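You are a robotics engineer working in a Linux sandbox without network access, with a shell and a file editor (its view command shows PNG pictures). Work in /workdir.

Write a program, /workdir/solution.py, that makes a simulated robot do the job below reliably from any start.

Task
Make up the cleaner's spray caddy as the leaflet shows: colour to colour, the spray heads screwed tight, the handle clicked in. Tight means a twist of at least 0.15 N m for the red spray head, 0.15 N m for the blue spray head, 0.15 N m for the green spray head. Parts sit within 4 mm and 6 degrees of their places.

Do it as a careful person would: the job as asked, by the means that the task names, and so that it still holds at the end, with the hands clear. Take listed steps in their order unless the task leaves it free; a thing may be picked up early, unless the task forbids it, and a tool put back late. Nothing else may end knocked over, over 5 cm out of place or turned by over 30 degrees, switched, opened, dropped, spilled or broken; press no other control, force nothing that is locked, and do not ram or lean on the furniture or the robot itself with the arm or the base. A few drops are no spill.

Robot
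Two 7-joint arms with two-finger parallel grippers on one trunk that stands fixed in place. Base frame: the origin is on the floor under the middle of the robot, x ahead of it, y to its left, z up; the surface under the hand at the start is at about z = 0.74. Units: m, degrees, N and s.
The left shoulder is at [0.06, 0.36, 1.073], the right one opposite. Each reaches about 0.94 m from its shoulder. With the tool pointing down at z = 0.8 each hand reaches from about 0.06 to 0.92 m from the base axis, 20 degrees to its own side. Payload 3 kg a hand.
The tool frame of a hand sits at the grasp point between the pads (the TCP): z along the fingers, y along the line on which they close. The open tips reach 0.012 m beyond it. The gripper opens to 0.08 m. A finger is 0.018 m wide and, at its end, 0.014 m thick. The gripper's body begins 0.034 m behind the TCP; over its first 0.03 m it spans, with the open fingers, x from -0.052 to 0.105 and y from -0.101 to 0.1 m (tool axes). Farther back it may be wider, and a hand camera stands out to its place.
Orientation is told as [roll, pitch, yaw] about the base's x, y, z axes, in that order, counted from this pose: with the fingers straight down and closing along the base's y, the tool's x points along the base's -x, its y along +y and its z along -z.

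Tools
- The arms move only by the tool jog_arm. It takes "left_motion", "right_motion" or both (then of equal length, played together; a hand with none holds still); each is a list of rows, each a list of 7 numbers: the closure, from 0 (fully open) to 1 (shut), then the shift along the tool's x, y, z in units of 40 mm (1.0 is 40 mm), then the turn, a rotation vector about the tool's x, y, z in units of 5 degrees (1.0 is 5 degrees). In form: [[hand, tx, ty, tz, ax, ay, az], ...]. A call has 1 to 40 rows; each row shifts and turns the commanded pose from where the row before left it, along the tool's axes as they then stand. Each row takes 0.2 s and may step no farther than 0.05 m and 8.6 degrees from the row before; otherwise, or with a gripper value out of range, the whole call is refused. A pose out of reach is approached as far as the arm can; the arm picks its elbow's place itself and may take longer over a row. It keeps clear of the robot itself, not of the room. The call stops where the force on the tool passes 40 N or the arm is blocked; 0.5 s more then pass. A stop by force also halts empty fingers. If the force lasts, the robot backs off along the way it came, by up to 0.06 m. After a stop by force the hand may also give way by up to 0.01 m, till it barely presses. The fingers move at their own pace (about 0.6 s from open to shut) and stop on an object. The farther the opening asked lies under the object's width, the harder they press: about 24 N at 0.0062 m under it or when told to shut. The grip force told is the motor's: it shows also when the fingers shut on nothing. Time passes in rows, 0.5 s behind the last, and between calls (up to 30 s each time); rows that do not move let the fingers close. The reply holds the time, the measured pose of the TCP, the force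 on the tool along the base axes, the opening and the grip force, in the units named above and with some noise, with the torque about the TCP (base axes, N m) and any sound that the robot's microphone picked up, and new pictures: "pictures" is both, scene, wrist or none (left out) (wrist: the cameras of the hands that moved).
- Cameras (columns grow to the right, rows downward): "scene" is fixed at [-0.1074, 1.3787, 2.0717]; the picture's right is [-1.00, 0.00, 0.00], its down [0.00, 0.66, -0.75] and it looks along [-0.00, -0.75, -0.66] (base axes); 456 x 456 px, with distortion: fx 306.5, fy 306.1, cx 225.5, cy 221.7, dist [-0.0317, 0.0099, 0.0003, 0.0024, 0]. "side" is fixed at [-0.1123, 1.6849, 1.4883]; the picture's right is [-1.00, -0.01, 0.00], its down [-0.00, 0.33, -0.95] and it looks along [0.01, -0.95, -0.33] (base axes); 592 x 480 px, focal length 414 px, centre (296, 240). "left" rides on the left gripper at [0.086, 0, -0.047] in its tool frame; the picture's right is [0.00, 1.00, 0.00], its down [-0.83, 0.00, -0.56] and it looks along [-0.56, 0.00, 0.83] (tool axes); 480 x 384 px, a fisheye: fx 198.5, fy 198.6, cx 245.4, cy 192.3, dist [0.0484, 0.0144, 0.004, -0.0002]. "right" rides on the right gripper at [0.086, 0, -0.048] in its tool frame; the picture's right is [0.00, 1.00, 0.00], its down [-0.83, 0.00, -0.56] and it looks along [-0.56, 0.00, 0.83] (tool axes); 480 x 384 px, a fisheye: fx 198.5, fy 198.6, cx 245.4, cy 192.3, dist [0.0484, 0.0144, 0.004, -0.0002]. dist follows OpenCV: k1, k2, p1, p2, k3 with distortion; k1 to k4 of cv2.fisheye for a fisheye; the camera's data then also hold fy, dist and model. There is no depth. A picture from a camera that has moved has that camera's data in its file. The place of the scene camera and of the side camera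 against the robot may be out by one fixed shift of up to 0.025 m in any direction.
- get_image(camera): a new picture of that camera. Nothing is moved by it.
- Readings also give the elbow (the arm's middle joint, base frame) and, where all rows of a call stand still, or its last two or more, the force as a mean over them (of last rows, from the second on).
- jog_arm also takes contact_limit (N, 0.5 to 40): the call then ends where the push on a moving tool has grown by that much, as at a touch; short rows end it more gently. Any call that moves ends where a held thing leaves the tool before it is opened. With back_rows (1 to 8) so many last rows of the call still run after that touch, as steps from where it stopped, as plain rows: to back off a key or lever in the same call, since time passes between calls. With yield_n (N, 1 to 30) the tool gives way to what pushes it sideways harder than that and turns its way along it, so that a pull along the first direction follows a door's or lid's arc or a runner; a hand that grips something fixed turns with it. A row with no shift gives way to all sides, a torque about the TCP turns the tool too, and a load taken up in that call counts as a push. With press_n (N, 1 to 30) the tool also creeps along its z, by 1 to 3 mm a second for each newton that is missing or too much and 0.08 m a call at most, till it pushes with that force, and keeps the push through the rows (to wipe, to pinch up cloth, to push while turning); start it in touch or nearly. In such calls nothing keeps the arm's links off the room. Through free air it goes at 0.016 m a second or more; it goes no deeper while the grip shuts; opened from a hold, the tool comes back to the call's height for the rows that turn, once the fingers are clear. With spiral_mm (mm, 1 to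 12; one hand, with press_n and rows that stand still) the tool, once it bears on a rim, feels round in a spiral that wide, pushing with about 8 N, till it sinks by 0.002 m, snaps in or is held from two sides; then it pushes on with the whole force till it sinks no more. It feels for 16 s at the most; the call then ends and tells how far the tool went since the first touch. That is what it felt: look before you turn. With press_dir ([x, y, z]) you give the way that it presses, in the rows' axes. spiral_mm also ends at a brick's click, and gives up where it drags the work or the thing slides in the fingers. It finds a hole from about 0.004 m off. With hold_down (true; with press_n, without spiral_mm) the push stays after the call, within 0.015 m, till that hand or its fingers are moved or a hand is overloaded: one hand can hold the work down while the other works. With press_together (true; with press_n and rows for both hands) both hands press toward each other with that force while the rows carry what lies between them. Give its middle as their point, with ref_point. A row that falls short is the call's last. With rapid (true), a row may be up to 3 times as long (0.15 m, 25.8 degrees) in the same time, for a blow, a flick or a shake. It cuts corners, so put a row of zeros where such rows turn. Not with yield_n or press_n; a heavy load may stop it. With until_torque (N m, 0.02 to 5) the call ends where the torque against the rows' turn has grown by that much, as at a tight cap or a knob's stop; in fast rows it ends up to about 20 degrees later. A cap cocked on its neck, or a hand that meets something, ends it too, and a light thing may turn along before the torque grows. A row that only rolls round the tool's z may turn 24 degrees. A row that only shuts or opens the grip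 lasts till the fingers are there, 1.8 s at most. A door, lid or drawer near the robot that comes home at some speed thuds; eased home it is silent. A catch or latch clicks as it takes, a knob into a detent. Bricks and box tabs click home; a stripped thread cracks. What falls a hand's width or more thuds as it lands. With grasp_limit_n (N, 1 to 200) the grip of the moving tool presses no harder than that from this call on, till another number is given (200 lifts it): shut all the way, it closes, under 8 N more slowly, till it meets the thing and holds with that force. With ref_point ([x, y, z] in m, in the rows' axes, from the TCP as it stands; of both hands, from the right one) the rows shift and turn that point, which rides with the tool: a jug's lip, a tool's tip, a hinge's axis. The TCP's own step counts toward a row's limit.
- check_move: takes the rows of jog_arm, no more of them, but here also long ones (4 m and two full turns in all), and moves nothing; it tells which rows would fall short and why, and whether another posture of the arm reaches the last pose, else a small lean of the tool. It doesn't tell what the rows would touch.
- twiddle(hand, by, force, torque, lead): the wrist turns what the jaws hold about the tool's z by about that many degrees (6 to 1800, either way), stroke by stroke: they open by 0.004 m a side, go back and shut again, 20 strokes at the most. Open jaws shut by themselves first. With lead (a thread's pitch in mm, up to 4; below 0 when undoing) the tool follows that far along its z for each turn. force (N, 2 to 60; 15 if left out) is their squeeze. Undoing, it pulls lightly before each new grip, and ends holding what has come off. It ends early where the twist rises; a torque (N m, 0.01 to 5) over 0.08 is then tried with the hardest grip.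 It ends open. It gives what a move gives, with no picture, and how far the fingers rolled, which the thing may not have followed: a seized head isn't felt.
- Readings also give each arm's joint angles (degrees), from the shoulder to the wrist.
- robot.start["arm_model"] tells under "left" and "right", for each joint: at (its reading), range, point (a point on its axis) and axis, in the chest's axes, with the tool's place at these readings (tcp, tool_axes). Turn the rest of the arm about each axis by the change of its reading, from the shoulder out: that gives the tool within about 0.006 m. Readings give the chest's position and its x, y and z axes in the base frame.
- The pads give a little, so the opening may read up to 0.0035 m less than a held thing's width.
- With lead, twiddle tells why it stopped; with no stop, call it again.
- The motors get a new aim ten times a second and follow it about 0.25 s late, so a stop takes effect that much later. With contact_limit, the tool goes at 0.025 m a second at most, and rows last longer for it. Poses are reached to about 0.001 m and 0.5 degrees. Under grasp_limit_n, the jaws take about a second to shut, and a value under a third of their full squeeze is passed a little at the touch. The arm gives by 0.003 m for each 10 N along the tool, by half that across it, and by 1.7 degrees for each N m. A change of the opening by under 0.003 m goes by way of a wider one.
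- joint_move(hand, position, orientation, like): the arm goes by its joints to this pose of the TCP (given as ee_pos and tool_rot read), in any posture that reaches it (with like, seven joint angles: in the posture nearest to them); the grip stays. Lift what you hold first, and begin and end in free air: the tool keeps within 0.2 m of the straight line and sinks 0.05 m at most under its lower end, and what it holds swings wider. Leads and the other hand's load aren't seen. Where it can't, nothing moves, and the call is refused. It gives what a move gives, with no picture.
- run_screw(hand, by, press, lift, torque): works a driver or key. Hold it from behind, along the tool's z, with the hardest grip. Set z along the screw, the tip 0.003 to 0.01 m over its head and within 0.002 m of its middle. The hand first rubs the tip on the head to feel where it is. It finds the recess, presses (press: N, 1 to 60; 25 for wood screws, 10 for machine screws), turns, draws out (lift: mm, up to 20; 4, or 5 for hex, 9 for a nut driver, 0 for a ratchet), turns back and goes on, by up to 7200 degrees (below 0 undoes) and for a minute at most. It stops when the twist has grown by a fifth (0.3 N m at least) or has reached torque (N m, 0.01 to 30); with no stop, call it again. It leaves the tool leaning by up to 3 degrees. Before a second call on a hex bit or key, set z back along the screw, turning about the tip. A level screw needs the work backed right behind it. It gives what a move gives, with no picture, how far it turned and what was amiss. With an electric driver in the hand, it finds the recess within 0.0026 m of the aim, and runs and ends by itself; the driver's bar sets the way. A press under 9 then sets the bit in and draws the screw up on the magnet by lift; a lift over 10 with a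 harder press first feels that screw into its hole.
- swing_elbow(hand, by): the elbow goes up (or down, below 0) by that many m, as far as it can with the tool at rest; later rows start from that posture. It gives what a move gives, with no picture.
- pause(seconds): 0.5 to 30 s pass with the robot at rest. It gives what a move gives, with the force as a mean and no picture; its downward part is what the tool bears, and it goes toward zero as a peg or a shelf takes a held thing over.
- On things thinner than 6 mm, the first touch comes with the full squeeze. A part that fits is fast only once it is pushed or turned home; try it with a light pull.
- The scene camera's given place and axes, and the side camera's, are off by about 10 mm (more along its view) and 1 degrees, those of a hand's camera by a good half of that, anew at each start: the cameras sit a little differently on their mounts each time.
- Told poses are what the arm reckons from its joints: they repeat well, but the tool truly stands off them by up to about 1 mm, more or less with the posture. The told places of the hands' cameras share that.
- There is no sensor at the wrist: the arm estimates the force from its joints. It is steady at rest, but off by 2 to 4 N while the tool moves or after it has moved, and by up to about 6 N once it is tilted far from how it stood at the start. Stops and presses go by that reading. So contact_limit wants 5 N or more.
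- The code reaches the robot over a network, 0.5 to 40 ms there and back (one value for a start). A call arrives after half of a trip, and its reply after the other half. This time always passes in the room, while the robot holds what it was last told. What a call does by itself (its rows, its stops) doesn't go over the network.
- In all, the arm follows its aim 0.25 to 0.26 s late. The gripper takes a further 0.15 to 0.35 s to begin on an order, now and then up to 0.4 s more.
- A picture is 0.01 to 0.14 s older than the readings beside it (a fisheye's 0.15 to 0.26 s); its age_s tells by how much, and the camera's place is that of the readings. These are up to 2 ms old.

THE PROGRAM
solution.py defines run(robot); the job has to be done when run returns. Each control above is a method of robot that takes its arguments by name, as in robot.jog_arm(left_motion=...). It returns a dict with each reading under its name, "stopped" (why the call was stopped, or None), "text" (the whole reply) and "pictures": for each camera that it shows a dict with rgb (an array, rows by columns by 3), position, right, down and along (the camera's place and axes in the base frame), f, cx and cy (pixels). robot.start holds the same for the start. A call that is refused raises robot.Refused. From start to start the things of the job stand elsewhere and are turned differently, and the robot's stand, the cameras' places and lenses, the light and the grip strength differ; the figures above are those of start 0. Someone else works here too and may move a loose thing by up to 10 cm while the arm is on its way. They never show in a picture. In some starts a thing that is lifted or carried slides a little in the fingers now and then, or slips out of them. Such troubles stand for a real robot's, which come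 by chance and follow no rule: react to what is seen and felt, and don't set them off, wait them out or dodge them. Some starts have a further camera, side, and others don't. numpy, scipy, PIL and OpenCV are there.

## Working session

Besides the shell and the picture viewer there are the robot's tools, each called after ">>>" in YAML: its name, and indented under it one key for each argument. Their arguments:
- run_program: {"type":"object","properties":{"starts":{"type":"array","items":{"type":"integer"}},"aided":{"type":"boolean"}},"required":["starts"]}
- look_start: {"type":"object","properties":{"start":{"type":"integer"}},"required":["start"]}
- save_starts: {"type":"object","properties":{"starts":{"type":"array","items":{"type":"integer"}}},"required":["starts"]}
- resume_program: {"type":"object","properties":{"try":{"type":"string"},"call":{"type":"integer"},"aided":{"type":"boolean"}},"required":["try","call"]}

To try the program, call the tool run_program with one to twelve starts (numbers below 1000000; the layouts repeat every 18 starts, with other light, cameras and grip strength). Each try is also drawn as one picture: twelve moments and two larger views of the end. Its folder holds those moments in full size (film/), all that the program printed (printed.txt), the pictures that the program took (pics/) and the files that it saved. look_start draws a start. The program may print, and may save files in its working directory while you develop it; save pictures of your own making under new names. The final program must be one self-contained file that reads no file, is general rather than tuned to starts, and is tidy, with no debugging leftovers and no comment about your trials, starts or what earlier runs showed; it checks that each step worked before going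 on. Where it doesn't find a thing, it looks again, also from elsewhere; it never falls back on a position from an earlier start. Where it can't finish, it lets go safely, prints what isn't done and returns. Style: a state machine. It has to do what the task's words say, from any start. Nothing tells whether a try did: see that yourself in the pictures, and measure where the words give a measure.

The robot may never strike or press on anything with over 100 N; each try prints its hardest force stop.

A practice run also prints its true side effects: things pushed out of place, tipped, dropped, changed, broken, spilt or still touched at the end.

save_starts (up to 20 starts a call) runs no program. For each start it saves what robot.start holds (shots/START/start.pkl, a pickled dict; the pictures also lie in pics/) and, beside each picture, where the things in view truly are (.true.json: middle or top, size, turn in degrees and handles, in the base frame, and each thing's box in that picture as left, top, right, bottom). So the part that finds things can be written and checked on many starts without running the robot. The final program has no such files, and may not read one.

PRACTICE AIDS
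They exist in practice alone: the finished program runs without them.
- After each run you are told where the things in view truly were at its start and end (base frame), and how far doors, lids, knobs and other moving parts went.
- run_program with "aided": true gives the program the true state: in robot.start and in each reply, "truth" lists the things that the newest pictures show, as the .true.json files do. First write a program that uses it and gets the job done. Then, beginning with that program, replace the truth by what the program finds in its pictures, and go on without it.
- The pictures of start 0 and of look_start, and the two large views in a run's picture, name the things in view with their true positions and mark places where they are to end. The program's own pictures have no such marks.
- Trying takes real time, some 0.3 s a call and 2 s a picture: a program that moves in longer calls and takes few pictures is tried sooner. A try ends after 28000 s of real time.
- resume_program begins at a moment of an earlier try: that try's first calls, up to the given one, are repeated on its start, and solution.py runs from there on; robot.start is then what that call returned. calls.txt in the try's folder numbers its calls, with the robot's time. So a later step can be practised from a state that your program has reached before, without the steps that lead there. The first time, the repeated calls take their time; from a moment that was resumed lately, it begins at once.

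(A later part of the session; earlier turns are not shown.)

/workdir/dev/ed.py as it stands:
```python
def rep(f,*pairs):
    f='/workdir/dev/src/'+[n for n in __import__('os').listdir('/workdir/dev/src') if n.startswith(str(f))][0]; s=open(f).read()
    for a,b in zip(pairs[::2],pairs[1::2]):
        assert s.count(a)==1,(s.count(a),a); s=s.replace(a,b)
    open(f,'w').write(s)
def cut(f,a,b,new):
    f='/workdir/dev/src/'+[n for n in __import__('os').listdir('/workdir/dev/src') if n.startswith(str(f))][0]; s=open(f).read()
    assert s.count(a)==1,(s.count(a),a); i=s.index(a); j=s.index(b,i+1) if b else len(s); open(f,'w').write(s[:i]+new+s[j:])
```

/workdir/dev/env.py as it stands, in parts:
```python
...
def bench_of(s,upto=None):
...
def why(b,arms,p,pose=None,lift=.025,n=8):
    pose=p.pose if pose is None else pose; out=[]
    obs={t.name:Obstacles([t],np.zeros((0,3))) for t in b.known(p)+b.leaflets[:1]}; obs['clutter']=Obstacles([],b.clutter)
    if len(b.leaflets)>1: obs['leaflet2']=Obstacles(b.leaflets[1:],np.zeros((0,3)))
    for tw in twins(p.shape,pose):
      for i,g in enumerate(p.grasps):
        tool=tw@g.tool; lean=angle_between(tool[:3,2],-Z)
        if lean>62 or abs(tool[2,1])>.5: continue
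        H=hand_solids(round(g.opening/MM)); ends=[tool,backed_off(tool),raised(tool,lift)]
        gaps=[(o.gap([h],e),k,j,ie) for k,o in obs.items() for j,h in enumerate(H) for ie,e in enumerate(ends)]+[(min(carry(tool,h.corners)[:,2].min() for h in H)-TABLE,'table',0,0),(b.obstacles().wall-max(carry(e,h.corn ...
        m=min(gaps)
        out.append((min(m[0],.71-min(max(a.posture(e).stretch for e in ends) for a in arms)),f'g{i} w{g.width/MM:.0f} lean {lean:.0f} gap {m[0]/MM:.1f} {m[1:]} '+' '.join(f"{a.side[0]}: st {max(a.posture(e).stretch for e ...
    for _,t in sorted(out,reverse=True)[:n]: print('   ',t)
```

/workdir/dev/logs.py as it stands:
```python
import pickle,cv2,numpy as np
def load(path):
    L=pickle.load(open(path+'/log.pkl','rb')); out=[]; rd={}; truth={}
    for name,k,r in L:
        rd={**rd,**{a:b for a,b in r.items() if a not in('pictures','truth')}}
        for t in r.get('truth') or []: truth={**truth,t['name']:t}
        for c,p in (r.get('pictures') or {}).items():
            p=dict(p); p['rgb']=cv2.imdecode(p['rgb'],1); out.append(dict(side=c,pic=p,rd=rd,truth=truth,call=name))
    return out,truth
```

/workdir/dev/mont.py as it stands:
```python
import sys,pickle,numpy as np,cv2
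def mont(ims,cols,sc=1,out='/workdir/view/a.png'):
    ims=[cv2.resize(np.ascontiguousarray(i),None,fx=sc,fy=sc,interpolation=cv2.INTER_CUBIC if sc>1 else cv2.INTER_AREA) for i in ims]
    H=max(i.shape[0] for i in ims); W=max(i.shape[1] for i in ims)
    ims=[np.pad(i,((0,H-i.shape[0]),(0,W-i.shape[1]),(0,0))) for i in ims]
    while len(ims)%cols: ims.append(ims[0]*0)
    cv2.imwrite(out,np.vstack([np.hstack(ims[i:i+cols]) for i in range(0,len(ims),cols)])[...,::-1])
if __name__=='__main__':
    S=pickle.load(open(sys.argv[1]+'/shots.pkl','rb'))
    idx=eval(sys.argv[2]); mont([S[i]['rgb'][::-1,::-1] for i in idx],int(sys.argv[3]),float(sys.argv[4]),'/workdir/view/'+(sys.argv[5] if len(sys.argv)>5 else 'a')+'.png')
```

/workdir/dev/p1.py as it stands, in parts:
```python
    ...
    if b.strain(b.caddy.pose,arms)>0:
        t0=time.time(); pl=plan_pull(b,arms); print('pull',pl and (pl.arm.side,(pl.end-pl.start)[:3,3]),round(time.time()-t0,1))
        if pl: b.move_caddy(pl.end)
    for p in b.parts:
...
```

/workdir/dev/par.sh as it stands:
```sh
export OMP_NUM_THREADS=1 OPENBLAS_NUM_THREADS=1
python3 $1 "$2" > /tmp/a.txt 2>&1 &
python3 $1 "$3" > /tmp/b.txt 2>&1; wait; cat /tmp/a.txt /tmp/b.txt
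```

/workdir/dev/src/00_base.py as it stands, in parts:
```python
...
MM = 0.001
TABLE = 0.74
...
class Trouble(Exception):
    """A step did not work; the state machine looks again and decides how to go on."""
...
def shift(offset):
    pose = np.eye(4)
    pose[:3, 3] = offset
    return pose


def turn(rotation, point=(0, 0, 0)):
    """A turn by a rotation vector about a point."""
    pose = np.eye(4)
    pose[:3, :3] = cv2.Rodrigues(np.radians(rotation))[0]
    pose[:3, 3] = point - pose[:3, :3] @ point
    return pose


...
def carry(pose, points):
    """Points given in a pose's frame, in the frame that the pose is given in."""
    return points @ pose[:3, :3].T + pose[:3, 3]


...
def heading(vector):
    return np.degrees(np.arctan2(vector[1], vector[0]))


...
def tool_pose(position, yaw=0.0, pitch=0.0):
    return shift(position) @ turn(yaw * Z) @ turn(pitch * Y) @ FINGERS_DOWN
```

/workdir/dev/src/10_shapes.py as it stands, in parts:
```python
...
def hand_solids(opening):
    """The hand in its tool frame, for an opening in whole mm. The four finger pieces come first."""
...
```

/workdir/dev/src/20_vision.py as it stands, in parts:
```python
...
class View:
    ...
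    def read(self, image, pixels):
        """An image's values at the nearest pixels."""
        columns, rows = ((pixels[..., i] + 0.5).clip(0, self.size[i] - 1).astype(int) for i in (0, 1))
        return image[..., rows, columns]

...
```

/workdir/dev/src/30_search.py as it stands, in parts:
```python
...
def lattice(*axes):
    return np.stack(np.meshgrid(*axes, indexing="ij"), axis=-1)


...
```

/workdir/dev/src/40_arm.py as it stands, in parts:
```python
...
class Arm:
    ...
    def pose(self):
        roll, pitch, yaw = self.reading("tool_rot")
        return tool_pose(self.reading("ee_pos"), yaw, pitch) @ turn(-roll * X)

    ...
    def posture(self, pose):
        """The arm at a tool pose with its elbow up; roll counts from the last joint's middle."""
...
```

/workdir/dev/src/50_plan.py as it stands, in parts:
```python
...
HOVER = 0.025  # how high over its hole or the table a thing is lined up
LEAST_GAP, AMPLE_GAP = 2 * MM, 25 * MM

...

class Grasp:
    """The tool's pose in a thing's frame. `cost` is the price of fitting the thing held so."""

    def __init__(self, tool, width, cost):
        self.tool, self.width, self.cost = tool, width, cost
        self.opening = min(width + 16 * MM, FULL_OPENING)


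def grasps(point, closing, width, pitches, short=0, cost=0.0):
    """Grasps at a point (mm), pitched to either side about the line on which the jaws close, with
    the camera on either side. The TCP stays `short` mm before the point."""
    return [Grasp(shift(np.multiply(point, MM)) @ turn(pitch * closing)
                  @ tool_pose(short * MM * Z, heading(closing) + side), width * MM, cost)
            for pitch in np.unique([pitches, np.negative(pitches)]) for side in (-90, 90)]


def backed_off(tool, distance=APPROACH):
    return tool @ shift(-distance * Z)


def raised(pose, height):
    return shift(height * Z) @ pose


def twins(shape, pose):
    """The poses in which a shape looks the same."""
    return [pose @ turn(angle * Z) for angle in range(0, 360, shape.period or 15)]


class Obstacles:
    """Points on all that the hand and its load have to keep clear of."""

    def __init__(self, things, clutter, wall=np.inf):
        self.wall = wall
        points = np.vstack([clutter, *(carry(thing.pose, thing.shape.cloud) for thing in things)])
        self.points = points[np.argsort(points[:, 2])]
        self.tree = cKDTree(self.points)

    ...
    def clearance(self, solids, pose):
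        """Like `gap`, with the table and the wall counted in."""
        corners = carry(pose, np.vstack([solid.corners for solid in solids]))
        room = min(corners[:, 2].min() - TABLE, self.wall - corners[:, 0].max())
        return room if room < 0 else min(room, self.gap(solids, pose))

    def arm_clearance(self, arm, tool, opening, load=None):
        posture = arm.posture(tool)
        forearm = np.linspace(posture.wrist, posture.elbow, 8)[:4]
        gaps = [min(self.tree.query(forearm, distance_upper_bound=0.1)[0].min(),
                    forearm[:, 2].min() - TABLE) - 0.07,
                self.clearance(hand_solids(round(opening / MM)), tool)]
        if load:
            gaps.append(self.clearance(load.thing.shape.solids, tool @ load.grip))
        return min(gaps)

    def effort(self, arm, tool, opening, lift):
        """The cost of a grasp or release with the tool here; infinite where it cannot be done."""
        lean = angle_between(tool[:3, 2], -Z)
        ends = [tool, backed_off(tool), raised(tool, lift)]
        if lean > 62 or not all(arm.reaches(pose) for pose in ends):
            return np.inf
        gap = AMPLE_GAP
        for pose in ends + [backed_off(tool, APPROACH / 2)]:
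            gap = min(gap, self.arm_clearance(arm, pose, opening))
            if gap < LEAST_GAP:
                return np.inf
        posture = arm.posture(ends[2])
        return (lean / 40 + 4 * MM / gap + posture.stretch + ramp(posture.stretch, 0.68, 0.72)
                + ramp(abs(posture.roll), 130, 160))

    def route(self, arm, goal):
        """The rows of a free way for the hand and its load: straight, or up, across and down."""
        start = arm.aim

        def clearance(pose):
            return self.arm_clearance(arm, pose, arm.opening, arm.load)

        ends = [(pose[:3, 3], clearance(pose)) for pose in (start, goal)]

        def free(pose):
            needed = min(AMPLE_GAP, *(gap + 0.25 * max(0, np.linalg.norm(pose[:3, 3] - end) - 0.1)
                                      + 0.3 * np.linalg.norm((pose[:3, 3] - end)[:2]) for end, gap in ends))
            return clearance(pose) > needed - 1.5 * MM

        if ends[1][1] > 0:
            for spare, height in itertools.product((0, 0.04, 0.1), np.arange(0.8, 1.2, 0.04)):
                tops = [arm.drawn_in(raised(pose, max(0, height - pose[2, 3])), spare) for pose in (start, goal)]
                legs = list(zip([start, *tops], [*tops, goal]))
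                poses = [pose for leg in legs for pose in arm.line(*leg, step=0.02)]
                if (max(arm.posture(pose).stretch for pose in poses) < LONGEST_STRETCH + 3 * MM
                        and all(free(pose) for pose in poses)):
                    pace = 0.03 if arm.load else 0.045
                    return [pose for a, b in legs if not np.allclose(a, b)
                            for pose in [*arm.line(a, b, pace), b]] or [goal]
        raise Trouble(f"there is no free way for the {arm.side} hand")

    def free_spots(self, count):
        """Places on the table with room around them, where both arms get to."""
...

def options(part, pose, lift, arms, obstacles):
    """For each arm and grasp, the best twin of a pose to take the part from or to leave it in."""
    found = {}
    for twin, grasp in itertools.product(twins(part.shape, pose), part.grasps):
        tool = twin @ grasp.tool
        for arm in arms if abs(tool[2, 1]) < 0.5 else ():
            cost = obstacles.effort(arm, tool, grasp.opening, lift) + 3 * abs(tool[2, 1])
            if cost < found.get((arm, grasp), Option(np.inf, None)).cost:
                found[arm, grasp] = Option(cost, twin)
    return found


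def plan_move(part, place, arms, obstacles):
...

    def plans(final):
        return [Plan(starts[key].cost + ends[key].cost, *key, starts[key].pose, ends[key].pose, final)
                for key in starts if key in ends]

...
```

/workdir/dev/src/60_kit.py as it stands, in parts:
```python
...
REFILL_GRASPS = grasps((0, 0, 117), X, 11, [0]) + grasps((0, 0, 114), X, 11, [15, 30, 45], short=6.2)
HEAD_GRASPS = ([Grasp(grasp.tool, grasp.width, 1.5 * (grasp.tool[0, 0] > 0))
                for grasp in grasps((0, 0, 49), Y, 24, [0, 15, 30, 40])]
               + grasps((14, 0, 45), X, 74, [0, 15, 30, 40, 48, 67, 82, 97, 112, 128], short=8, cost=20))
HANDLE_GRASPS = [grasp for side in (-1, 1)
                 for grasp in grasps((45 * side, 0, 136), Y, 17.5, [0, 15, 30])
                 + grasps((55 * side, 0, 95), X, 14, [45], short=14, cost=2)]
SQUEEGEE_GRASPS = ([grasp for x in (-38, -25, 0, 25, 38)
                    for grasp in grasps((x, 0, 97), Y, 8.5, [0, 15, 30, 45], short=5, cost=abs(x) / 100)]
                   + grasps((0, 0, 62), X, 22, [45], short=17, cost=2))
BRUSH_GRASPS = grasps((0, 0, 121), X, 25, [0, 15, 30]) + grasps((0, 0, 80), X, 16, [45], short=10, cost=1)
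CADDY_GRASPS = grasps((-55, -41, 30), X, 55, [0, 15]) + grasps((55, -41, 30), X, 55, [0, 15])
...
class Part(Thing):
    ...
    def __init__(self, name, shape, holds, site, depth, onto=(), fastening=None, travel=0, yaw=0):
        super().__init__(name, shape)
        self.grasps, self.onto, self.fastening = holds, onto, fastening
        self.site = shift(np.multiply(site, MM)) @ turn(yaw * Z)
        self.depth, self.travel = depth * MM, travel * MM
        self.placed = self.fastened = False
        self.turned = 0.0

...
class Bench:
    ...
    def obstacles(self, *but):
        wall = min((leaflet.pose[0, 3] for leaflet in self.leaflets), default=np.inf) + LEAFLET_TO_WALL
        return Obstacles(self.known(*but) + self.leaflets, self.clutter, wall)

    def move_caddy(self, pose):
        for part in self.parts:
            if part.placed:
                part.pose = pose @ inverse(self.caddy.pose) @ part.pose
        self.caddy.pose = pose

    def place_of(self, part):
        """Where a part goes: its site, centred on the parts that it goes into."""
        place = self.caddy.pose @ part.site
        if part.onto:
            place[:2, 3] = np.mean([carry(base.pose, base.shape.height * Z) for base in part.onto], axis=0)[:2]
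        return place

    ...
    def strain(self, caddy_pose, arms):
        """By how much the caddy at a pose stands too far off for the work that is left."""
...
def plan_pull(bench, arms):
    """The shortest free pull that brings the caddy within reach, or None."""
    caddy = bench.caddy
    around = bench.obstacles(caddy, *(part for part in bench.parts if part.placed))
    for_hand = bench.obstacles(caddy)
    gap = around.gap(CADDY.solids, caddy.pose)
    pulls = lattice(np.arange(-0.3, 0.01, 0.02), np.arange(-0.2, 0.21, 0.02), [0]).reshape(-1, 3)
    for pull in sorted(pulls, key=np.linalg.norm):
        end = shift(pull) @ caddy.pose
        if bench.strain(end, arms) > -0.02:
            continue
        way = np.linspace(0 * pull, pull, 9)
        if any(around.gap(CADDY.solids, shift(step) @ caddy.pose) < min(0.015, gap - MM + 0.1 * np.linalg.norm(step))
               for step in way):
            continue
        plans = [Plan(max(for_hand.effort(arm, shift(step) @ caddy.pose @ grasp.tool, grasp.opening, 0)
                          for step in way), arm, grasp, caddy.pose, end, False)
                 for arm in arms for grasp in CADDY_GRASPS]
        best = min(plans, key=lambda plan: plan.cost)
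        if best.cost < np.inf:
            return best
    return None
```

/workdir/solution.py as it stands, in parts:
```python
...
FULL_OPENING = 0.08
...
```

```bash
cd /workdir/dev; python3 - <<'EOF'
from ed import *
cut(50,'class Grasp:','def backed_off','''class Grasp:
    """The tool's pose in the frame of the thing that it holds, with a `cost` for using it.

    The jaws come `play` mm wider than the thing and, where room is short, turned by `skew`: they
    square the thing up as they close. `fits` tells whether a thing held so can be put in its
    place, and `slide` how far it is left to slide down its hole by itself.
    """

    def __init__(self, tool, width, cost=0.0, play=16, skew=0, fits=True, slide=0):
        self.tool, self.width, self.cost = tool, width * MM, cost
        self.taking = turn(skew * Z, tool[:3, 3]) @ tool
        self.opening = min((width + play) * MM, FULL_OPENING)
        self.fits, self.slide = fits, slide * MM


def grasps(point, closing, width, pitches, short=0, sides=(-90, 90), **kind):
    """Grasps at a point (mm), pitched to either side about the line on which the jaws close, with
    the camera on either side. The TCP stays `short` mm before the point."""
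    return [Grasp(shift(np.multiply(point, MM)) @ turn(pitch * closing)
                  @ tool_pose(short * MM * Z, heading(closing) + side), width, **kind)
            for pitch in np.unique([pitches, np.negative(pitches)]) for side in sides]


''')
cut(50,'def options(','    def plans(final)','''def options(part, pose, lift, arms, obstacles, final=False):
    """For each arm and grasp, the best twin of a pose to take the part from or to leave it in."""
    found = {}
    for twin, grasp in itertools.product(twins(part.shape, pose), part.grasps):
        tool = raised(twin @ grasp.tool, grasp.slide) if final else twin @ grasp.taking
        if abs(tool[2, 1]) > 0.5 or tool[2, 2] > 0 or (final and not grasp.fits):
            continue
        for arm in arms:
            cost = obstacles.effort(arm, tool, grasp.opening, lift) + grasp.cost / 2 + abs(tool[2, 1])
            if cost < found.get((arm, grasp), Option(np.inf, None)).cost:
                found[arm, grasp] = Option(cost, twin)
    return found


def plan_move(part, place, arms, obstacles):
    """The next move of a part: to its place, or else to the table, to be taken anew from there."""
    starts = options(part, part.pose, part.shape.rack + HOVER, arms, obstacles)
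    ends = options(part, place, part.depth + HOVER, arms, obstacles, final=True)

''')
cut(60,'HEAD_GRASPS =','HANDLE_GRASPS','''HEAD_GRASPS = [
    *grasps((0, 0, 49), Y, 24, [0, 15, 30, 40], sides=[-90]),
    *grasps((0, 0, 49), Y, 24, [0, 15, 30, 40], sides=[90], cost=1.5),
    *(grasp for x, skew in itertools.product((-8, 25), (-25, 25))  # askew, by the body
      for grasp in grasps((x, 0, 49), Y, 24, [0, 30, 45], cost=2, play=28, skew=skew, fits=False)),
    *grasps((14, 0, 47), X, 74, [0, 15, 30, 40, 48, 67, 82, 97, 112, 128], short=8, fits=False),
    *(grasp for angle in (-20, 0, 20)  # lying, by the collar
      for grasp in grasps((0, 0, 4), carry(turn(angle * Z), X), 33, [97, 112, 128, 140], short=3,
                          cost=1, play=8, fits=False))]
''')
rep(60,'''                   + grasps((0, 0, 62), X, 22,''','''                   + [grasp for x in (-35, 35)
                      for grasp in grasps((x, 0, 104), Y, 8.5, [0], cost=3, slide=11)]
                   + grasps((0, 0, 62), X, 22,''')
cut(60,'    pulls = lattice','        way = np.linspace','''    pulls = lattice(np.arange(-0.3, 0.01, 0.01), np.arange(-0.2, 0.21, 0.02), [0]).reshape(-1, 3)

    def drawback(pull):
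        return max(bench.strain(shift(pull) @ caddy.pose, arms), -0.03) + 0.1 * np.linalg.norm(pull)

    worthwhile = drawback(0 * Z) - 0.015
    for pull in sorted((pull for pull in pulls if drawback(pull) < worthwhile), key=drawback):
        end = shift(pull) @ caddy.pose
''')
s=open('env.py').read().replace("tool=tw@g.tool","tool=tw@g.taking"); open('env.py','w').write(s)
s=open('p1.py').read().replace("round(time.time()-t0,1))\n        if pl: b.move_caddy(pl.end)","round(time.time()-t0,1))\n        if pl: b.move_caddy(pl.end); print(b.strain(b.caddy.pose,arms))"); open('p1.py','w').write(s)
EOF
cat > p5.py <<'EOF'
from env import *
for p in kit()[2::3]+kit()[9:11]:
    o=Obstacles([p.at(np.eye(4))],np.zeros((0,3))); out=[]
    for i,g in enumerate(p.grasps):
        H=hand_solids(round(g.opening/MM)); gap=min(o.gap(H,backed_off(g.taking,d)) for d in np.arange(0,.05,.004))
        shut=o.gap(hand_solids(round(g.width/MM)),g.tool)
        if gap<.0028 or abs(shut)>.0008: out.append(f'g{i}:{gap/MM:.1f}/{shut/MM:.1f}')
    print(p.name,len(p.grasps),*out)
EOF
python3 p5.py; sh par.sh p1.py "(2,5,11)" "(12,13,15)" | grep -v "refill\|brush\|handle\|cost 1\."
```

```text
green bottle 14
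green refill 14 g0:2.6/-0.1 g1:2.6/-0.1 g2:1.5/-0.1 g3:1.5/-0.1 g4:2.4/-0.1 g5:2.4/-0.1 g10:2.4/-0.1 g11:2.4/-0.1 g12:1.5/-0.1 g13:1.5/-0.1
green spray head 140 g22:1.2/-1.2 g23:1.8/0.2 g32:1.2/-1.2 g33:1.8/0.2 g34:1.9/0.2 g35:1.9/0.2 g44:1.9/0.2 g45:1.9/0.2 g92:1.4/0.1 g93:1.4/0.1 g94:1.4/0.1 g95:1.4/0.1 g96:0.7/0.1 g97:0.7/0.1 g98:-2.4/-1.4 g99:-2.4/-1.4 g100:0.4/0.1 g101:0.4/0.1 g102:1.4/0.1 g103:1.4/0.1 g104:1.4/0.1 g105:1.4/0.1 g106:1.4/0.1 g107:1.4/0.1 g108:1.3/0.0 g109:1.3/0.0 g110:1.3/0.0 g111:1.3/0.0 g112:-0.4/0.0 g113:-0.4/0.0 g114:0.7/0.0 g115:0.7/0.0 g116:0.7/0.0 g117:0.7/0.0 g118:-0.4/0.0 g119:-0.4/0.0 g120:1.3/0.0 g121:1.3/0.0 g122:1.5/0.0 g123:1.5/0.0 g124:1.4/0.1 g125:1.4/0.1 g126:1.4/0.1 g127:1.4/0.1 g128:1.4/0.1 g129:1.4/0.1 g130:0.4/0.1 g131:0.4/0.1 g132:-2.4/-1.4 g133:-2.4/-1.4 g134:0.7/0.1 g135:0.7/0.1 g136:1.4/0.1 g137:1.4/0.1 g138:1.4/0.1 g139:1.4/0.1
brush 14 g10:5.9/-1.2 g11:5.9/-1.2 g12:5.9/-1.2 g13:5.9/-1.2
handle 28 g9:-7.0/-7.0 g14:-7.0/-7.0
squeegee 78 g12:-11.2/-11.2 g13:1.4/-0.3 g26:-10.7/-10.7 g27:1.2/-0.3 g28:1.1/-1.3 g29:1.1/-1.3 g38:6.3/-1.3 g39:6.3/-1.3 g40:1.1/-1.6 g41:1.1/-1.6 g42:1.0/-0.3 g43:-10.7/-10.7 g56:0.6/-0.3 g57:-11.2/-11.2 g59:2.2/-0.3
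== start 2 strain -0.074
    no grasp brings the red spray head to its place 0.1
  blue spray head   left  cost 9.3 g87 lean 0->0 final False t 5.6 [0.47 0.44 0.76]
  blue spray head   left  cost 7.2 g81 lean 49->48 final False t 5.6 [0.45 0.44 0.74]
  blue spray head   left  cost 2.7 g10 lean 0->0 final True t 0.3 
  squeegee          right cost 3.1 g5 lean 15->15 final True t 0.8 
== start 5 strain -0.13
  red spray head    left  cost 2.8 g5 lean 30->30 final True t 0.3 
  blue spray head   left  cost 7.9 g86 lean 0->0 final False t 7.4 [0.47 0.24 0.76]
  blue spray head   left  cost 5.7 g81 lean 49->48 final False t 7.5 [0.45 0.26 0.74]
  green spray head  left  cost 4.8 g0 lean 40->40 final True t 0.1 
  squeegee          right cost 3.2 g4 lean 15->15 final True t 0.7 
== start 11 strain -0.051
  red bottle        left  cost 2.3 g6 lean 15->15 final True t 0.3 
  red spray head    left  cost 3.7 g6 lean 40->40 final True t 0.2 
  blue spray head   left  cost 8.0 g87 lean 0->0 final False t 8.0 [0.47 0.34 0.76]
  blue spray head   left  cost 6.2 g81 lean 49->48 final False t 8.4 [0.47 0.24 0.74]
    no grasp brings the green spray head to its place 0.1
  squeegee          right cost 3.2 g4 lean 15->15 final True t 0.8 
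== start 12 strain -0.065
  blue bottle       left  cost 2.9 g7 lean 15->15 final True t 0.3 
  blue spray head   left  cost 8.3 g87 lean 0->0 final False t 7.9 [0.51 0.22 0.76]
  blue spray head   left  cost 6.0 g81 lean 49->48 final False t 7.9 [0.49 0.24 0.74]
    no grasp brings the green spray head to its place 0.1
    no grasp brings the squeegee to its place 0.8
== start 13 strain -0.124
  blue spray head   left  cost 2.0 g3 lean 0->0 final True t 0.2 
  green spray head  right cost 2.1 g3 lean 0->0 final True t 0.4 
  squeegee          right cost 3.2 g4 lean 15->15 final True t 0.8 
== start 15 strain 0.051
pull ('right', array([-0.07,  0.02,  0.  ])) 0.8
-0.014406880564494795
  blue bottle       left  cost 3.1 g6 lean 15->15 final True t 0.3 
  blue spray head   left  cost 3.1 g73 lean 0->0 final False t 6.9 [0.5  0.14 0.74]
  green spray head  left  cost 5.4 g8 lean 30->30 final True t 0.1 
  squeegee          right cost 3.8 g64 lean 15->15 final True t 0.6 
```

```bash
cd /workdir/dev; python3 - <<'EOF'
s=open('env.py').read()
s=s.replace("""roll {a.posture(tool).roll:.0f}" for a in arms)))""","""roll {a.posture(tool).roll:.0f} ac {[round(float(O.arm_clearance(a,e,g.opening))/MM) for e in ends+[backed_off(tool,.0275)]]}" for a in arms[:1])))""").replace("pose=p.pose if pose is None else pose; out=[]","pose=p.pose if pose is None else pose; out=[]; O=b.obstacles(p)")
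open('env.py','w').write(s)
EOF
cat > p2.py <<'EOF'
from env import *
for s,n in ((2,'red spray head'),(11,'green spray head'),(12,'green spray head'),(12,'squeegee')):
    b,arms,p=bench_of(s,n); print(s,n,p.middle,p.lean,heading(p.pose[:3,0]),arms[0].shoulder); why(b,arms,p,n=6 if n!='squeegee' else 0)
    if n=='squeegee':
        p.grasps=[g for g in p.grasps if g.slide]; why(b,arms[1:],p,raised(b.place_of(p),.011),n=4)
EOF
python3 p2.py
```

```text
2 red spray head [0.91 0.31 0.77] 8.537736462515939e-07 -174.94410605111148 [0.06 0.36 1.07]
    g43 w24 lean 45 gap -4.5 ('leaflet', 4, 0) l: st 0.679 roll -32 ac [-4, 15, 5, 10]
    g42 w24 lean 45 gap -4.5 ('leaflet', 4, 0) l: st 0.679 roll 148 ac [-4, 25, 5, 18]
    g23 w24 lean 45 gap -8.9 ('leaflet', 4, 0) l: st 0.701 roll -15 ac [-9, 18, -9, -3]
    g22 w24 lean 45 gap -8.9 ('leaflet', 4, 0) l: st 0.701 roll 165 ac [-9, 18, -9, -3]
    g41 w24 lean 30 gap -10.4 ('leaflet', 4, 0) l: st 0.681 roll 11 ac [-10, 25, -1, 9]
    g40 w24 lean 30 gap -10.4 ('leaflet', 4, 0) l: st 0.681 roll -169 ac [-10, 25, -1, 9]
11 green spray head [0.93 0.27 0.77] 1.7075472925031877e-06 -94.4604823125808 [0.06 0.36 1.07]
    g80 w74 lean 48 gap 2.3 ('leaflet', 2, 0) l: st 0.692 roll -120 ac [-9, 14, 6, 12]
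    g79 w74 lean 40 gap 0.9 ('leaflet', 4, 0) l: st 0.696 roll 51 ac [1, 14, 5, 10]
    g78 w74 lean 40 gap 0.9 ('leaflet', 4, 0) l: st 0.696 roll -129 ac [1, 14, 5, 11]
    g81 w74 lean 48 gap -3.7 ('clutter', 5, 0) l: st 0.692 roll 60 ac [-9, 3, 6, -1]
    g77 w74 lean 30 gap -4.1 ('leaflet', 4, 0) l: st 0.710 roll 48 ac [-4, 13, 2, 8]
    g76 w74 lean 30 gap -4.1 ('leaflet', 4, 0) l: st 0.710 roll -132 ac [-4, 13, 2, 8]
12 green spray head [0.89 0.34 0.76] 97.00000093924244 139.0549781846875 [0.06 0.36 1.07]
    g110 w33 lean 31 gap -1.8 ('clutter', 5, 0) l: st 0.703 roll 126 ac [-2, 25, 6, 12]
    g99 w33 lean 20 gap -2.0 ('table', 0, 0) l: st 0.703 roll -94 ac [-2, 23, 11, 5]
    g98 w33 lean 20 gap -2.0 ('table', 0, 0) l: st 0.703 roll 86 ac [-2, 23, 11, 5]
    g55 w74 lean 31 gap -1.6 ('clutter', 3, 0) l: st 0.713 roll -60 ac [-2, 17, 2, 4]
    g97 w33 lean 24 gap -3.8 ('table', 0, 0) l: st 0.682 roll -75 ac [-4, 25, 11, 5]
    g96 w33 lean 24 gap -3.8 ('table', 0, 0) l: st 0.682 roll 105 ac [-4, 25, 10, 5]
12 squeegee [ 0.85 -0.36  0.8 ] 0.24957962490714652 -0.22049974177033332 [0.06 0.36 1.07]
    g2 w8 lean 0 gap -6.5 ('handle', 2, 0) r: st 0.593 roll 105 ac [-7, 14, -1, -1]
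    g1 w8 lean 0 gap -6.5 ('handle', 2, 0) r: st 0.593 roll 105 ac [-7, 14, -1, -1]
    g3 w8 lean 0 gap -6.5 ('handle', 3, 0) r: st 0.593 roll -75 ac [-7, 14, -1, -1]
    g0 w8 lean 0 gap -6.5 ('handle', 3, 0) r: st 0.593 roll -75 ac [-7, 14, -1, -1]
```

```bash
cd /workdir/dev; python3 - <<'EOF'
from ed import *
cut(50,'def options(',None,'''def options(part, holds, pose, lift, arms, obstacles, final=False):
    """For each arm and grasp, the best twin of a pose to take the part from or to leave it in."""
    found = {}
    for twin, grasp in itertools.product(twins(part.shape, pose), holds):
        tool = raised(twin @ grasp.tool, grasp.slide) if final else twin @ grasp.taking
        if abs(tool[2, 1]) > 0.5 or tool[2, 2] > 0 or (final and not grasp.fits):
            continue
        for arm in arms:
            cost = obstacles.effort(arm, tool, grasp.opening, lift) + grasp.cost / 2 + abs(tool[2, 1])
            if cost < found.get((arm, grasp), Option(np.inf, None)).cost:
                found[arm, grasp] = Option(cost, twin)
    return found


def plan_move(part, place, arms, obstacles):
    """The next move of a part: to its place, or else to the table, to be taken anew from there."""
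    shape = part.shape
    starts = options(part, part.grasps, part.pose, shape.rack + HOVER, arms, obstacles)
    ends = options(part, part.grasps, place, part.depth + HOVER, arms, obstacles, final=True)

    def plans(final):
        return [Plan(starts[key].cost + ends[key].cost, *key, starts[key].pose, ends[key].pose, final)
                for key in starts if key in ends]

    @lru_cache(maxsize=None)
    def stops():
        easiest = [grasp for _, grasp in sorted(starts, key=lambda key: starts[key].cost)[:6]]
        holds = [grasp for grasp in part.grasps if grasp in easiest or not grasp.cost]
        poses = [shift(spot) @ turn(yaw * Z) @ rest for spot in obstacles.free_spots(2)
                 for yaw in range(0, 360, 45) for rest in shape.rests[bool(shape.rack):3]]
        return [options(part, holds, pose, HOVER, arms, obstacles)
                for pose in poses if obstacles.gap(shape.solids, pose) > 0.01]

    found = plans(True)
    for enough in (7, 14):
        if not starts or any(plan.cost < enough for plan in found):
            break
        onward, ends = ends, {}
        for stop in stops():
            rest = min((stop[key].cost + onward[key].cost for key in stop if key in onward), default=np.inf)
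            for key, option in stop.items():
                if option.cost + rest < ends.get(key, Option(np.inf, None)).cost:
                    ends[key] = Option(option.cost + rest, option.pose)
        found += plans(False)
    if not found:
        raise Trouble(f"no grasp brings the {part.name} to its place")
    return min(found, key=lambda plan: plan.cost)

''')
cut(60,'HEAD_GRASPS =','HANDLE_GRASPS','''HEAD_GRASPS = [
    *grasps((0, 0, 49), Y, 24, [0, 15, 30, 40], sides=[-90]),
    *grasps((0, 0, 49), Y, 24, [0, 15, 30, 40], sides=[90], cost=1.5),
    # by the body, where there is little room
    *(grasp for x, skew in itertools.product((-10, 12, 32), (0, -20, 20, -35, 35))
      for grasp in grasps((x, 0, 50), Y, 24, [0, 20, 35, 45, 52], cost=1 + abs(skew) / 10,
                          play=16 + 0.6 * abs(skew), skew=skew, fits=False)),
    # from end to end, which can stand a lying head up
    *grasps((14, 0, 47), X, 74, [0, 30, 48, 67, 82, 97], short=8, fits=False),
    *grasps((14, 0, 47), X, 74, [15, 38, 43, 112, 120, 128, 136], short=8, cost=0.5, fits=False),
    # by the collar, as it lies
    *(grasp for angle in (-10, 0, 10)
      for grasp in grasps((0, 0, 4), carry(turn(angle * Z), X), 33, [97, 112, 120, 128, 136],
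                          short=5, cost=1.5, play=9, fits=False))]
''')
cut(60,'SQUEEGEE_GRASPS =','BRUSH_GRASPS','''SQUEEGEE_GRASPS = [
    *(grasp for x in (-42, -25, 0, 25, 42)
      for grasp in grasps((x, 0, 97), Y, 8.5, [0, 8, 15, 30], short=5)),
    *(grasp for x in (-42, -15, 15, 42)
      for grasp in grasps((x, 0, 100), Y, 8.5, [0, 15], short=6, cost=3, slide=18)),
    *grasps((0, 0, 62), X, 22, [45], short=17)]
''')
rep(60,'''        self.grasps, self.onto, self.fastening = holds, onto, fastening
''','''        itself = Obstacles([self.at(np.eye(4))])
        self.grasps = [grasp for grasp in holds
                       if itself.gap(hand_solids(round(grasp.opening / MM)), grasp.taking) > MM]
        self.onto, self.fastening = onto, fastening
''','''X, 14, [45], short=14, cost=2)''','''X, 14, [45], short=14)''','short=10, cost=1)','short=10)')
rep(50,'''    def __init__(self, things, clutter, wall=np.inf):''','''    def __init__(self, things, clutter=np.zeros((0, 3)), wall=np.inf):''')
EOF
sh par.sh p1.py "(2,5,11)" "(12,13,15)" | grep -v "refill\|brush\|handle\|cost 1\."
```

```text
== start 2 strain -0.074
  red spray head    left  cost 11.2 g234 lean 35->35 final False t 2.1 [0.45 0.43 0.74]
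  red spray head    left  cost 2.8 g10 lean 0->0 final True t 0.9 
  blue spray head   left  cost 9.7 g276 lean 0->0 final False t 1.6 [0.47 0.44 0.76]
  blue spray head   left  cost 7.7 g270 lean 49->48 final False t 1.8 [0.45 0.44 0.74]
  blue spray head   left  cost 2.7 g10 lean 0->0 final True t 0.9 
  squeegee          right cost 2.4 g67 lean 15->15 final True t 1.1 
== start 5 strain -0.13
  red spray head    left  cost 2.8 g5 lean 30->30 final True t 1.0 
  blue spray head   left  cost 7.9 g275 lean 0->0 final False t 1.9 [0.47 0.24 0.76]
  blue spray head   left  cost 5.7 g270 lean 49->48 final False t 2.1 [0.45 0.26 0.74]
  green spray head  left  cost 4.8 g0 lean 40->40 final True t 0.3 
  squeegee          right cost 2.4 g2 lean 15->15 final True t 0.9 
== start 11 strain -0.051
  red bottle        left  cost 2.3 g6 lean 15->15 final True t 0.3 
  red spray head    left  cost 3.7 g6 lean 40->40 final True t 0.9 
  blue spray head   left  cost 8.0 g276 lean 0->0 final False t 2.6 [0.47 0.34 0.76]
  blue spray head   left  cost 6.2 g270 lean 49->48 final False t 2.3 [0.47 0.24 0.74]
    no grasp brings the green spray head to its place 0.2
  squeegee          right cost 2.4 g3 lean 15->15 final True t 1.0 
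== start 12 strain -0.065
  blue bottle       left  cost 2.9 g7 lean 15->15 final True t 0.2 
  blue spray head   left  cost 8.3 g276 lean 0->0 final False t 2.6 [0.51 0.22 0.76]
  blue spray head   left  cost 6.0 g270 lean 49->48 final False t 2.4 [0.49 0.24 0.74]
  green spray head  left  cost 12.7 g310 lean 23->23 final False t 2.5 [0.51 0.24 0.76]
  green spray head  left  cost 6.7 g261 lean 49->48 final False t 2.3 [0.47 0.22 0.74]
  green spray head  right cost 2.1 g3 lean 0->0 final True t 1.1 
  squeegee          right cost 3.9 g4 lean 8->8 final True t 0.8 
== start 13 strain -0.124
  blue spray head   left  cost 2.0 g3 lean 0->0 final True t 0.6 
  green spray head  right cost 2.1 g3 lean 0->0 final True t 1.2 
  squeegee          right cost 2.5 g2 lean 15->15 final True t 0.8 
== start 15 strain 0.051
pull ('right', array([-0.07,  0.02,  0.  ])) 0.8
-0.014406880564494795
  blue bottle       left  cost 3.1 g6 lean 15->15 final True t 0.3 
  blue spray head   left  cost 3.1 g266 lean 0->0 final False t 2.4 [0.5  0.14 0.74]
  green spray head  left  cost 5.4 g8 lean 30->30 final True t 0.2 
  squeegee          right cost 3.2 g3 lean 15->15 final True t 0.7 
```

```bash
cd /workdir/dev; python3 - <<'EOF'
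from ed import *
rep(50,'LEAST_GAP, AMPLE_GAP = 2 * MM, 25 * MM','LEAST_GAP, AMPLE_GAP = -MM, 25 * MM  # shapes and clutter are drawn a little too big',
'corners[:, 2].min() - TABLE, self.wall','corners[:, 2].min() - TABLE - 3 * MM, self.wall',
'return room if room < 0 else','return room if room < LEAST_GAP else',
'- TABLE) - 0.07,','- TABLE) - 0.065,','4 * MM / gap','7 * MM / (gap - 2 * LEAST_GAP)','if ends[1][1] > 0:','if ends[1][1] > 2 * LEAST_GAP:')
EOF
cat > p2.py <<'EOF'
from env import *
for s,n in ((2,'red spray head'),(11,'green spray head'),(12,'green spray head')):
    b,arms,p=bench_of(s,n); print(s,n,p.middle,p.lean,heading(p.pose[:3,0]),arms[0].shoulder); why(b,arms,p,n=4)
EOF
python3 p2.py; sh par.sh p1.py "(2,11)" "(12,)" | grep "head"
```

```text
2 red spray head [0.91 0.31 0.77] 8.537736462515939e-07 -174.94410605111148 [0.06 0.36 1.07]
    g237 w24 lean 52 gap 15.6 ('leaflet', 4, 0) l: st 0.678 roll 117 ac [16, 25, 20, 25]
    g235 w24 lean 45 gap 12.7 ('leaflet', 4, 0) l: st 0.676 roll 136 ac [13, 25, 21, 25]
    g236 w24 lean 45 gap 7.5 ('clutter', 5, 0) l: st 0.676 roll -44 ac [7, 19, 19, 9]
    g234 w24 lean 35 gap 7.4 ('leaflet', 4, 0) l: st 0.676 roll -18 ac [7, 25, 16, 25]
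11 green spray head [0.93 0.27 0.77] 1.7075472925031877e-06 -94.4604823125808 [0.06 0.36 1.07]
    g269 w74 lean 48 gap 2.3 ('leaflet', 2, 0) l: st 0.692 roll -120 ac [-4, 14, 6, 12]
    g294 w74 lean 43 gap 1.7 ('leaflet', 4, 0) l: st 0.694 roll 52 ac [2, 13, 5, 3]
    g293 w74 lean 43 gap 1.7 ('leaflet', 4, 0) l: st 0.694 roll -128 ac [2, 14, 5, 12]
    g291 w74 lean 38 gap -0.1 ('leaflet', 4, 0) l: st 0.698 roll -130 ac [0, 13, 5, 11]
12 green spray head [0.89 0.34 0.76] 97.00000093924244 139.0549781846875 [0.06 0.36 1.07]
    g310 w33 lean 23 gap 3.5 ('clutter', 6, 0) l: st 0.710 roll -64 ac [3, 25, 17, 14]
    g309 w33 lean 23 gap 2.5 ('clutter', 5, 0) l: st 0.710 roll 116 ac [2, 25, 10, 16]
    g307 w33 lean 31 gap -0.2 ('clutter', 5, 0) l: st 0.703 roll 127 ac [0, 25, 7, 12]
    g278 w74 lean 31 gap -1.6 ('clutter', 3, 0) l: st 0.713 roll -60 ac [-2, 17, 2, 4]
  red spray head    left  cost 11.7 g234 lean 35->35 final False t 2.1 [0.45 0.43 0.74]
  red spray head    left  cost 3.1 g10 lean 0->0 final True t 0.8 
  blue spray head   left  cost 12.5 g276 lean 0->0 final False t 1.5 [0.47 0.44 0.76]
  blue spray head   left  cost 9.8 g270 lean 49->48 final False t 2.2 [0.45 0.44 0.74]
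  blue spray head   left  cost 3.0 g10 lean 0->0 final True t 0.8 
  green spray head  right cost 1.9 g3 lean 0->0 final True t 1.2 
  red spray head    left  cost 3.9 g6 lean 40->40 final True t 0.5 
  blue spray head   left  cost 11.0 g276 lean 0->0 final False t 2.4 [0.47 0.34 0.76]
  blue spray head   left  cost 8.3 g270 lean 49->48 final False t 2.2 [0.47 0.24 0.74]
  blue spray head   right cost 1.9 g3 lean 0->0 final True t 1.2 
  green spray head  left  cost 7.8 g293 lean 43->43 final False t 2.5 [0.47 0.24 0.74]
  green spray head  right cost 1.8 g3 lean 0->0 final True t 1.1 
  red spray head    left  cost 1.8 g3 lean 0->0 final True t 1.1 
  blue spray head   left  cost 11.1 g276 lean 0->0 final False t 2.4 [0.51 0.22 0.76]
  blue spray head   left  cost 8.2 g270 lean 49->48 final False t 2.2 [0.49 0.24 0.74]
  blue spray head   left  cost 1.7 g3 lean 0->0 final True t 0.9 
  green spray head  left  cost 15.5 g310 lean 23->23 final False t 2.5 [0.51 0.24 0.76]
  green spray head  left  cost 8.8 g261 lean 49->48 final False t 2.2 [0.47 0.22 0.74]
  green spray head  right cost 2.3 g3 lean 0->0 final True t 1.0 
```

```bash
cd /workdir; head -c 900 runs/012_start2/calls.txt; echo; tail -n 3 runs/012_start2/calls.txt | cut -c1-200; python3 -c "
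import pickle; L=pickle.load(open('runs/012_start2/log.pkl','rb')); print(len(L)); print(L[1][2]['text']); print(list(L[1][2])); print(L[3][2]['text'][:300],list(L[3][2]))"; grep -rh "fall short\|falls short\|within reach\|can be reached" runs/*/printed.txt | sort | uniq | head -5 | cut -c1-400
```

```text
1 3.1 s jog_arm
2 5.0 s jog_arm
3 5.0 s get_image
4 7.1 s jog_arm
5 7.1 s get_image
6 9.2 s jog_arm
7 9.2 s get_image
8 11.6 s jog_arm
9 11.6 s get_image
10 14.5 s jog_arm
11 14.5 s get_image
12 17.4 s jog_arm
13 17.4 s get_image
14 19.5 s jog_arm
15 19.5 s get_image
16 23.1 s jog_arm
17 23.1 s get_image
18 26.2 s jog_arm
19 26.2 s get_image
20 29.3 s jog_arm
21 29.3 s get_image
22 30.3 s pause
23 31.4 s jog_arm
24 36.7 s jog_arm
25 39.4 s jog_arm
26 39.4 s get_image
27 42.2 s jog_arm
28 42.2 s get_image
29 44.4 s jog_arm
30 44.4 s get_image
31 46.7 s jog_arm
32 46.7 s get_image
33 49.6 s jog_arm
34 49.6 s get_image
35 52.5 s jog_arm
36 52.5 s get_image
37 54.7 s jog_arm
38 54.7 s get_image
39 58.2 s jog_arm
40 58.2 s get_image
41 61.3 s jog_arm
42 61.3 s get_image
43 64.4 s jog_arm
44 64.4 s get_image
45 65.5 s pause
46 66.5 s jog_arm
47 71.9 s jog_arm

45 65.5 s pause
46 66.5 s jog_arm
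47 71.9 s jog_arm
48
clock: 3.1
left_ee_pos: [0.5067, 0.2073, 1.0663]
left_tool_rot: [0.0, 0.0, 0.0]
left_ft_force: [-0.6, 0.5, -0.8]
left_moment: [0.02, -0.16, 0.0]
left_gripper_width: 0.08
left_grip_force: 0.1
left_joint angles: [11.1, -12.6, 7.4, 133.4, 1.9, 59.2, 17.4]
left_elbow: [0.0691, 0.3471, 1.399]
right_ee_pos: [0.3609, -0.5193, 1.1001]
right_tool_rot: [0.0, 0.0, 0.0]
right_ft_force: [-0.6, -1.4, -2.7]
right_moment: [0.12, 0.23, -0.06]
right_gripper_width: 0.08
right_grip_force: 0.1
right_joint angles: [-9.5, -40.7, -16.0, 150.2, -11.0, 69.7, -17.9]
right_elbow: [-0.0881, -0.358, 1.3641]
right joints allow a turn about the tool's z of: [200.0, -240.0]
chest position: [0.0, 0.0001, 1.0731]
chest axes: [[1.0, 0.0, 0.0], [0.0, 1.0, 0.0], [0.0, 0.0, 1.0]]
['stopped', 'text', 'clock', 'left_ee_pos', 'left_tool_rot', 'left_ft_force', 'left_moment', 'left_gripper_width', 'left_grip_force', 'left_joint angles', 'left_elbow', 'right_ee_pos', 'right_tool_rot', 'right_ft_force', 'right_moment', 'right_gripper_width', 'right_grip_force', 'right_joint angles', 'right_elbow', "right joints allow a turn about the tool's z of", 'chest position', 'chest axes', 'truth', 'pictures']
taken ['stopped', 'text', 'taken', 'truth', 'pictures']
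{'stopped': None, 'text': 'right hand would fall short: row 1, 2 (row 1: the arm is stretched; short by 0.06 m and 0.0 degrees; no clear posture reaches the last pose from here; it does with the tool turned by [10.0, -22.0, -18.0] degrees about the base axes)', 'right hand would fall short': 'row 1, 2 (row 1: the arm is stretched; short by 0.06 m and 0.0 degrees; no clear posture reaches the last 
```

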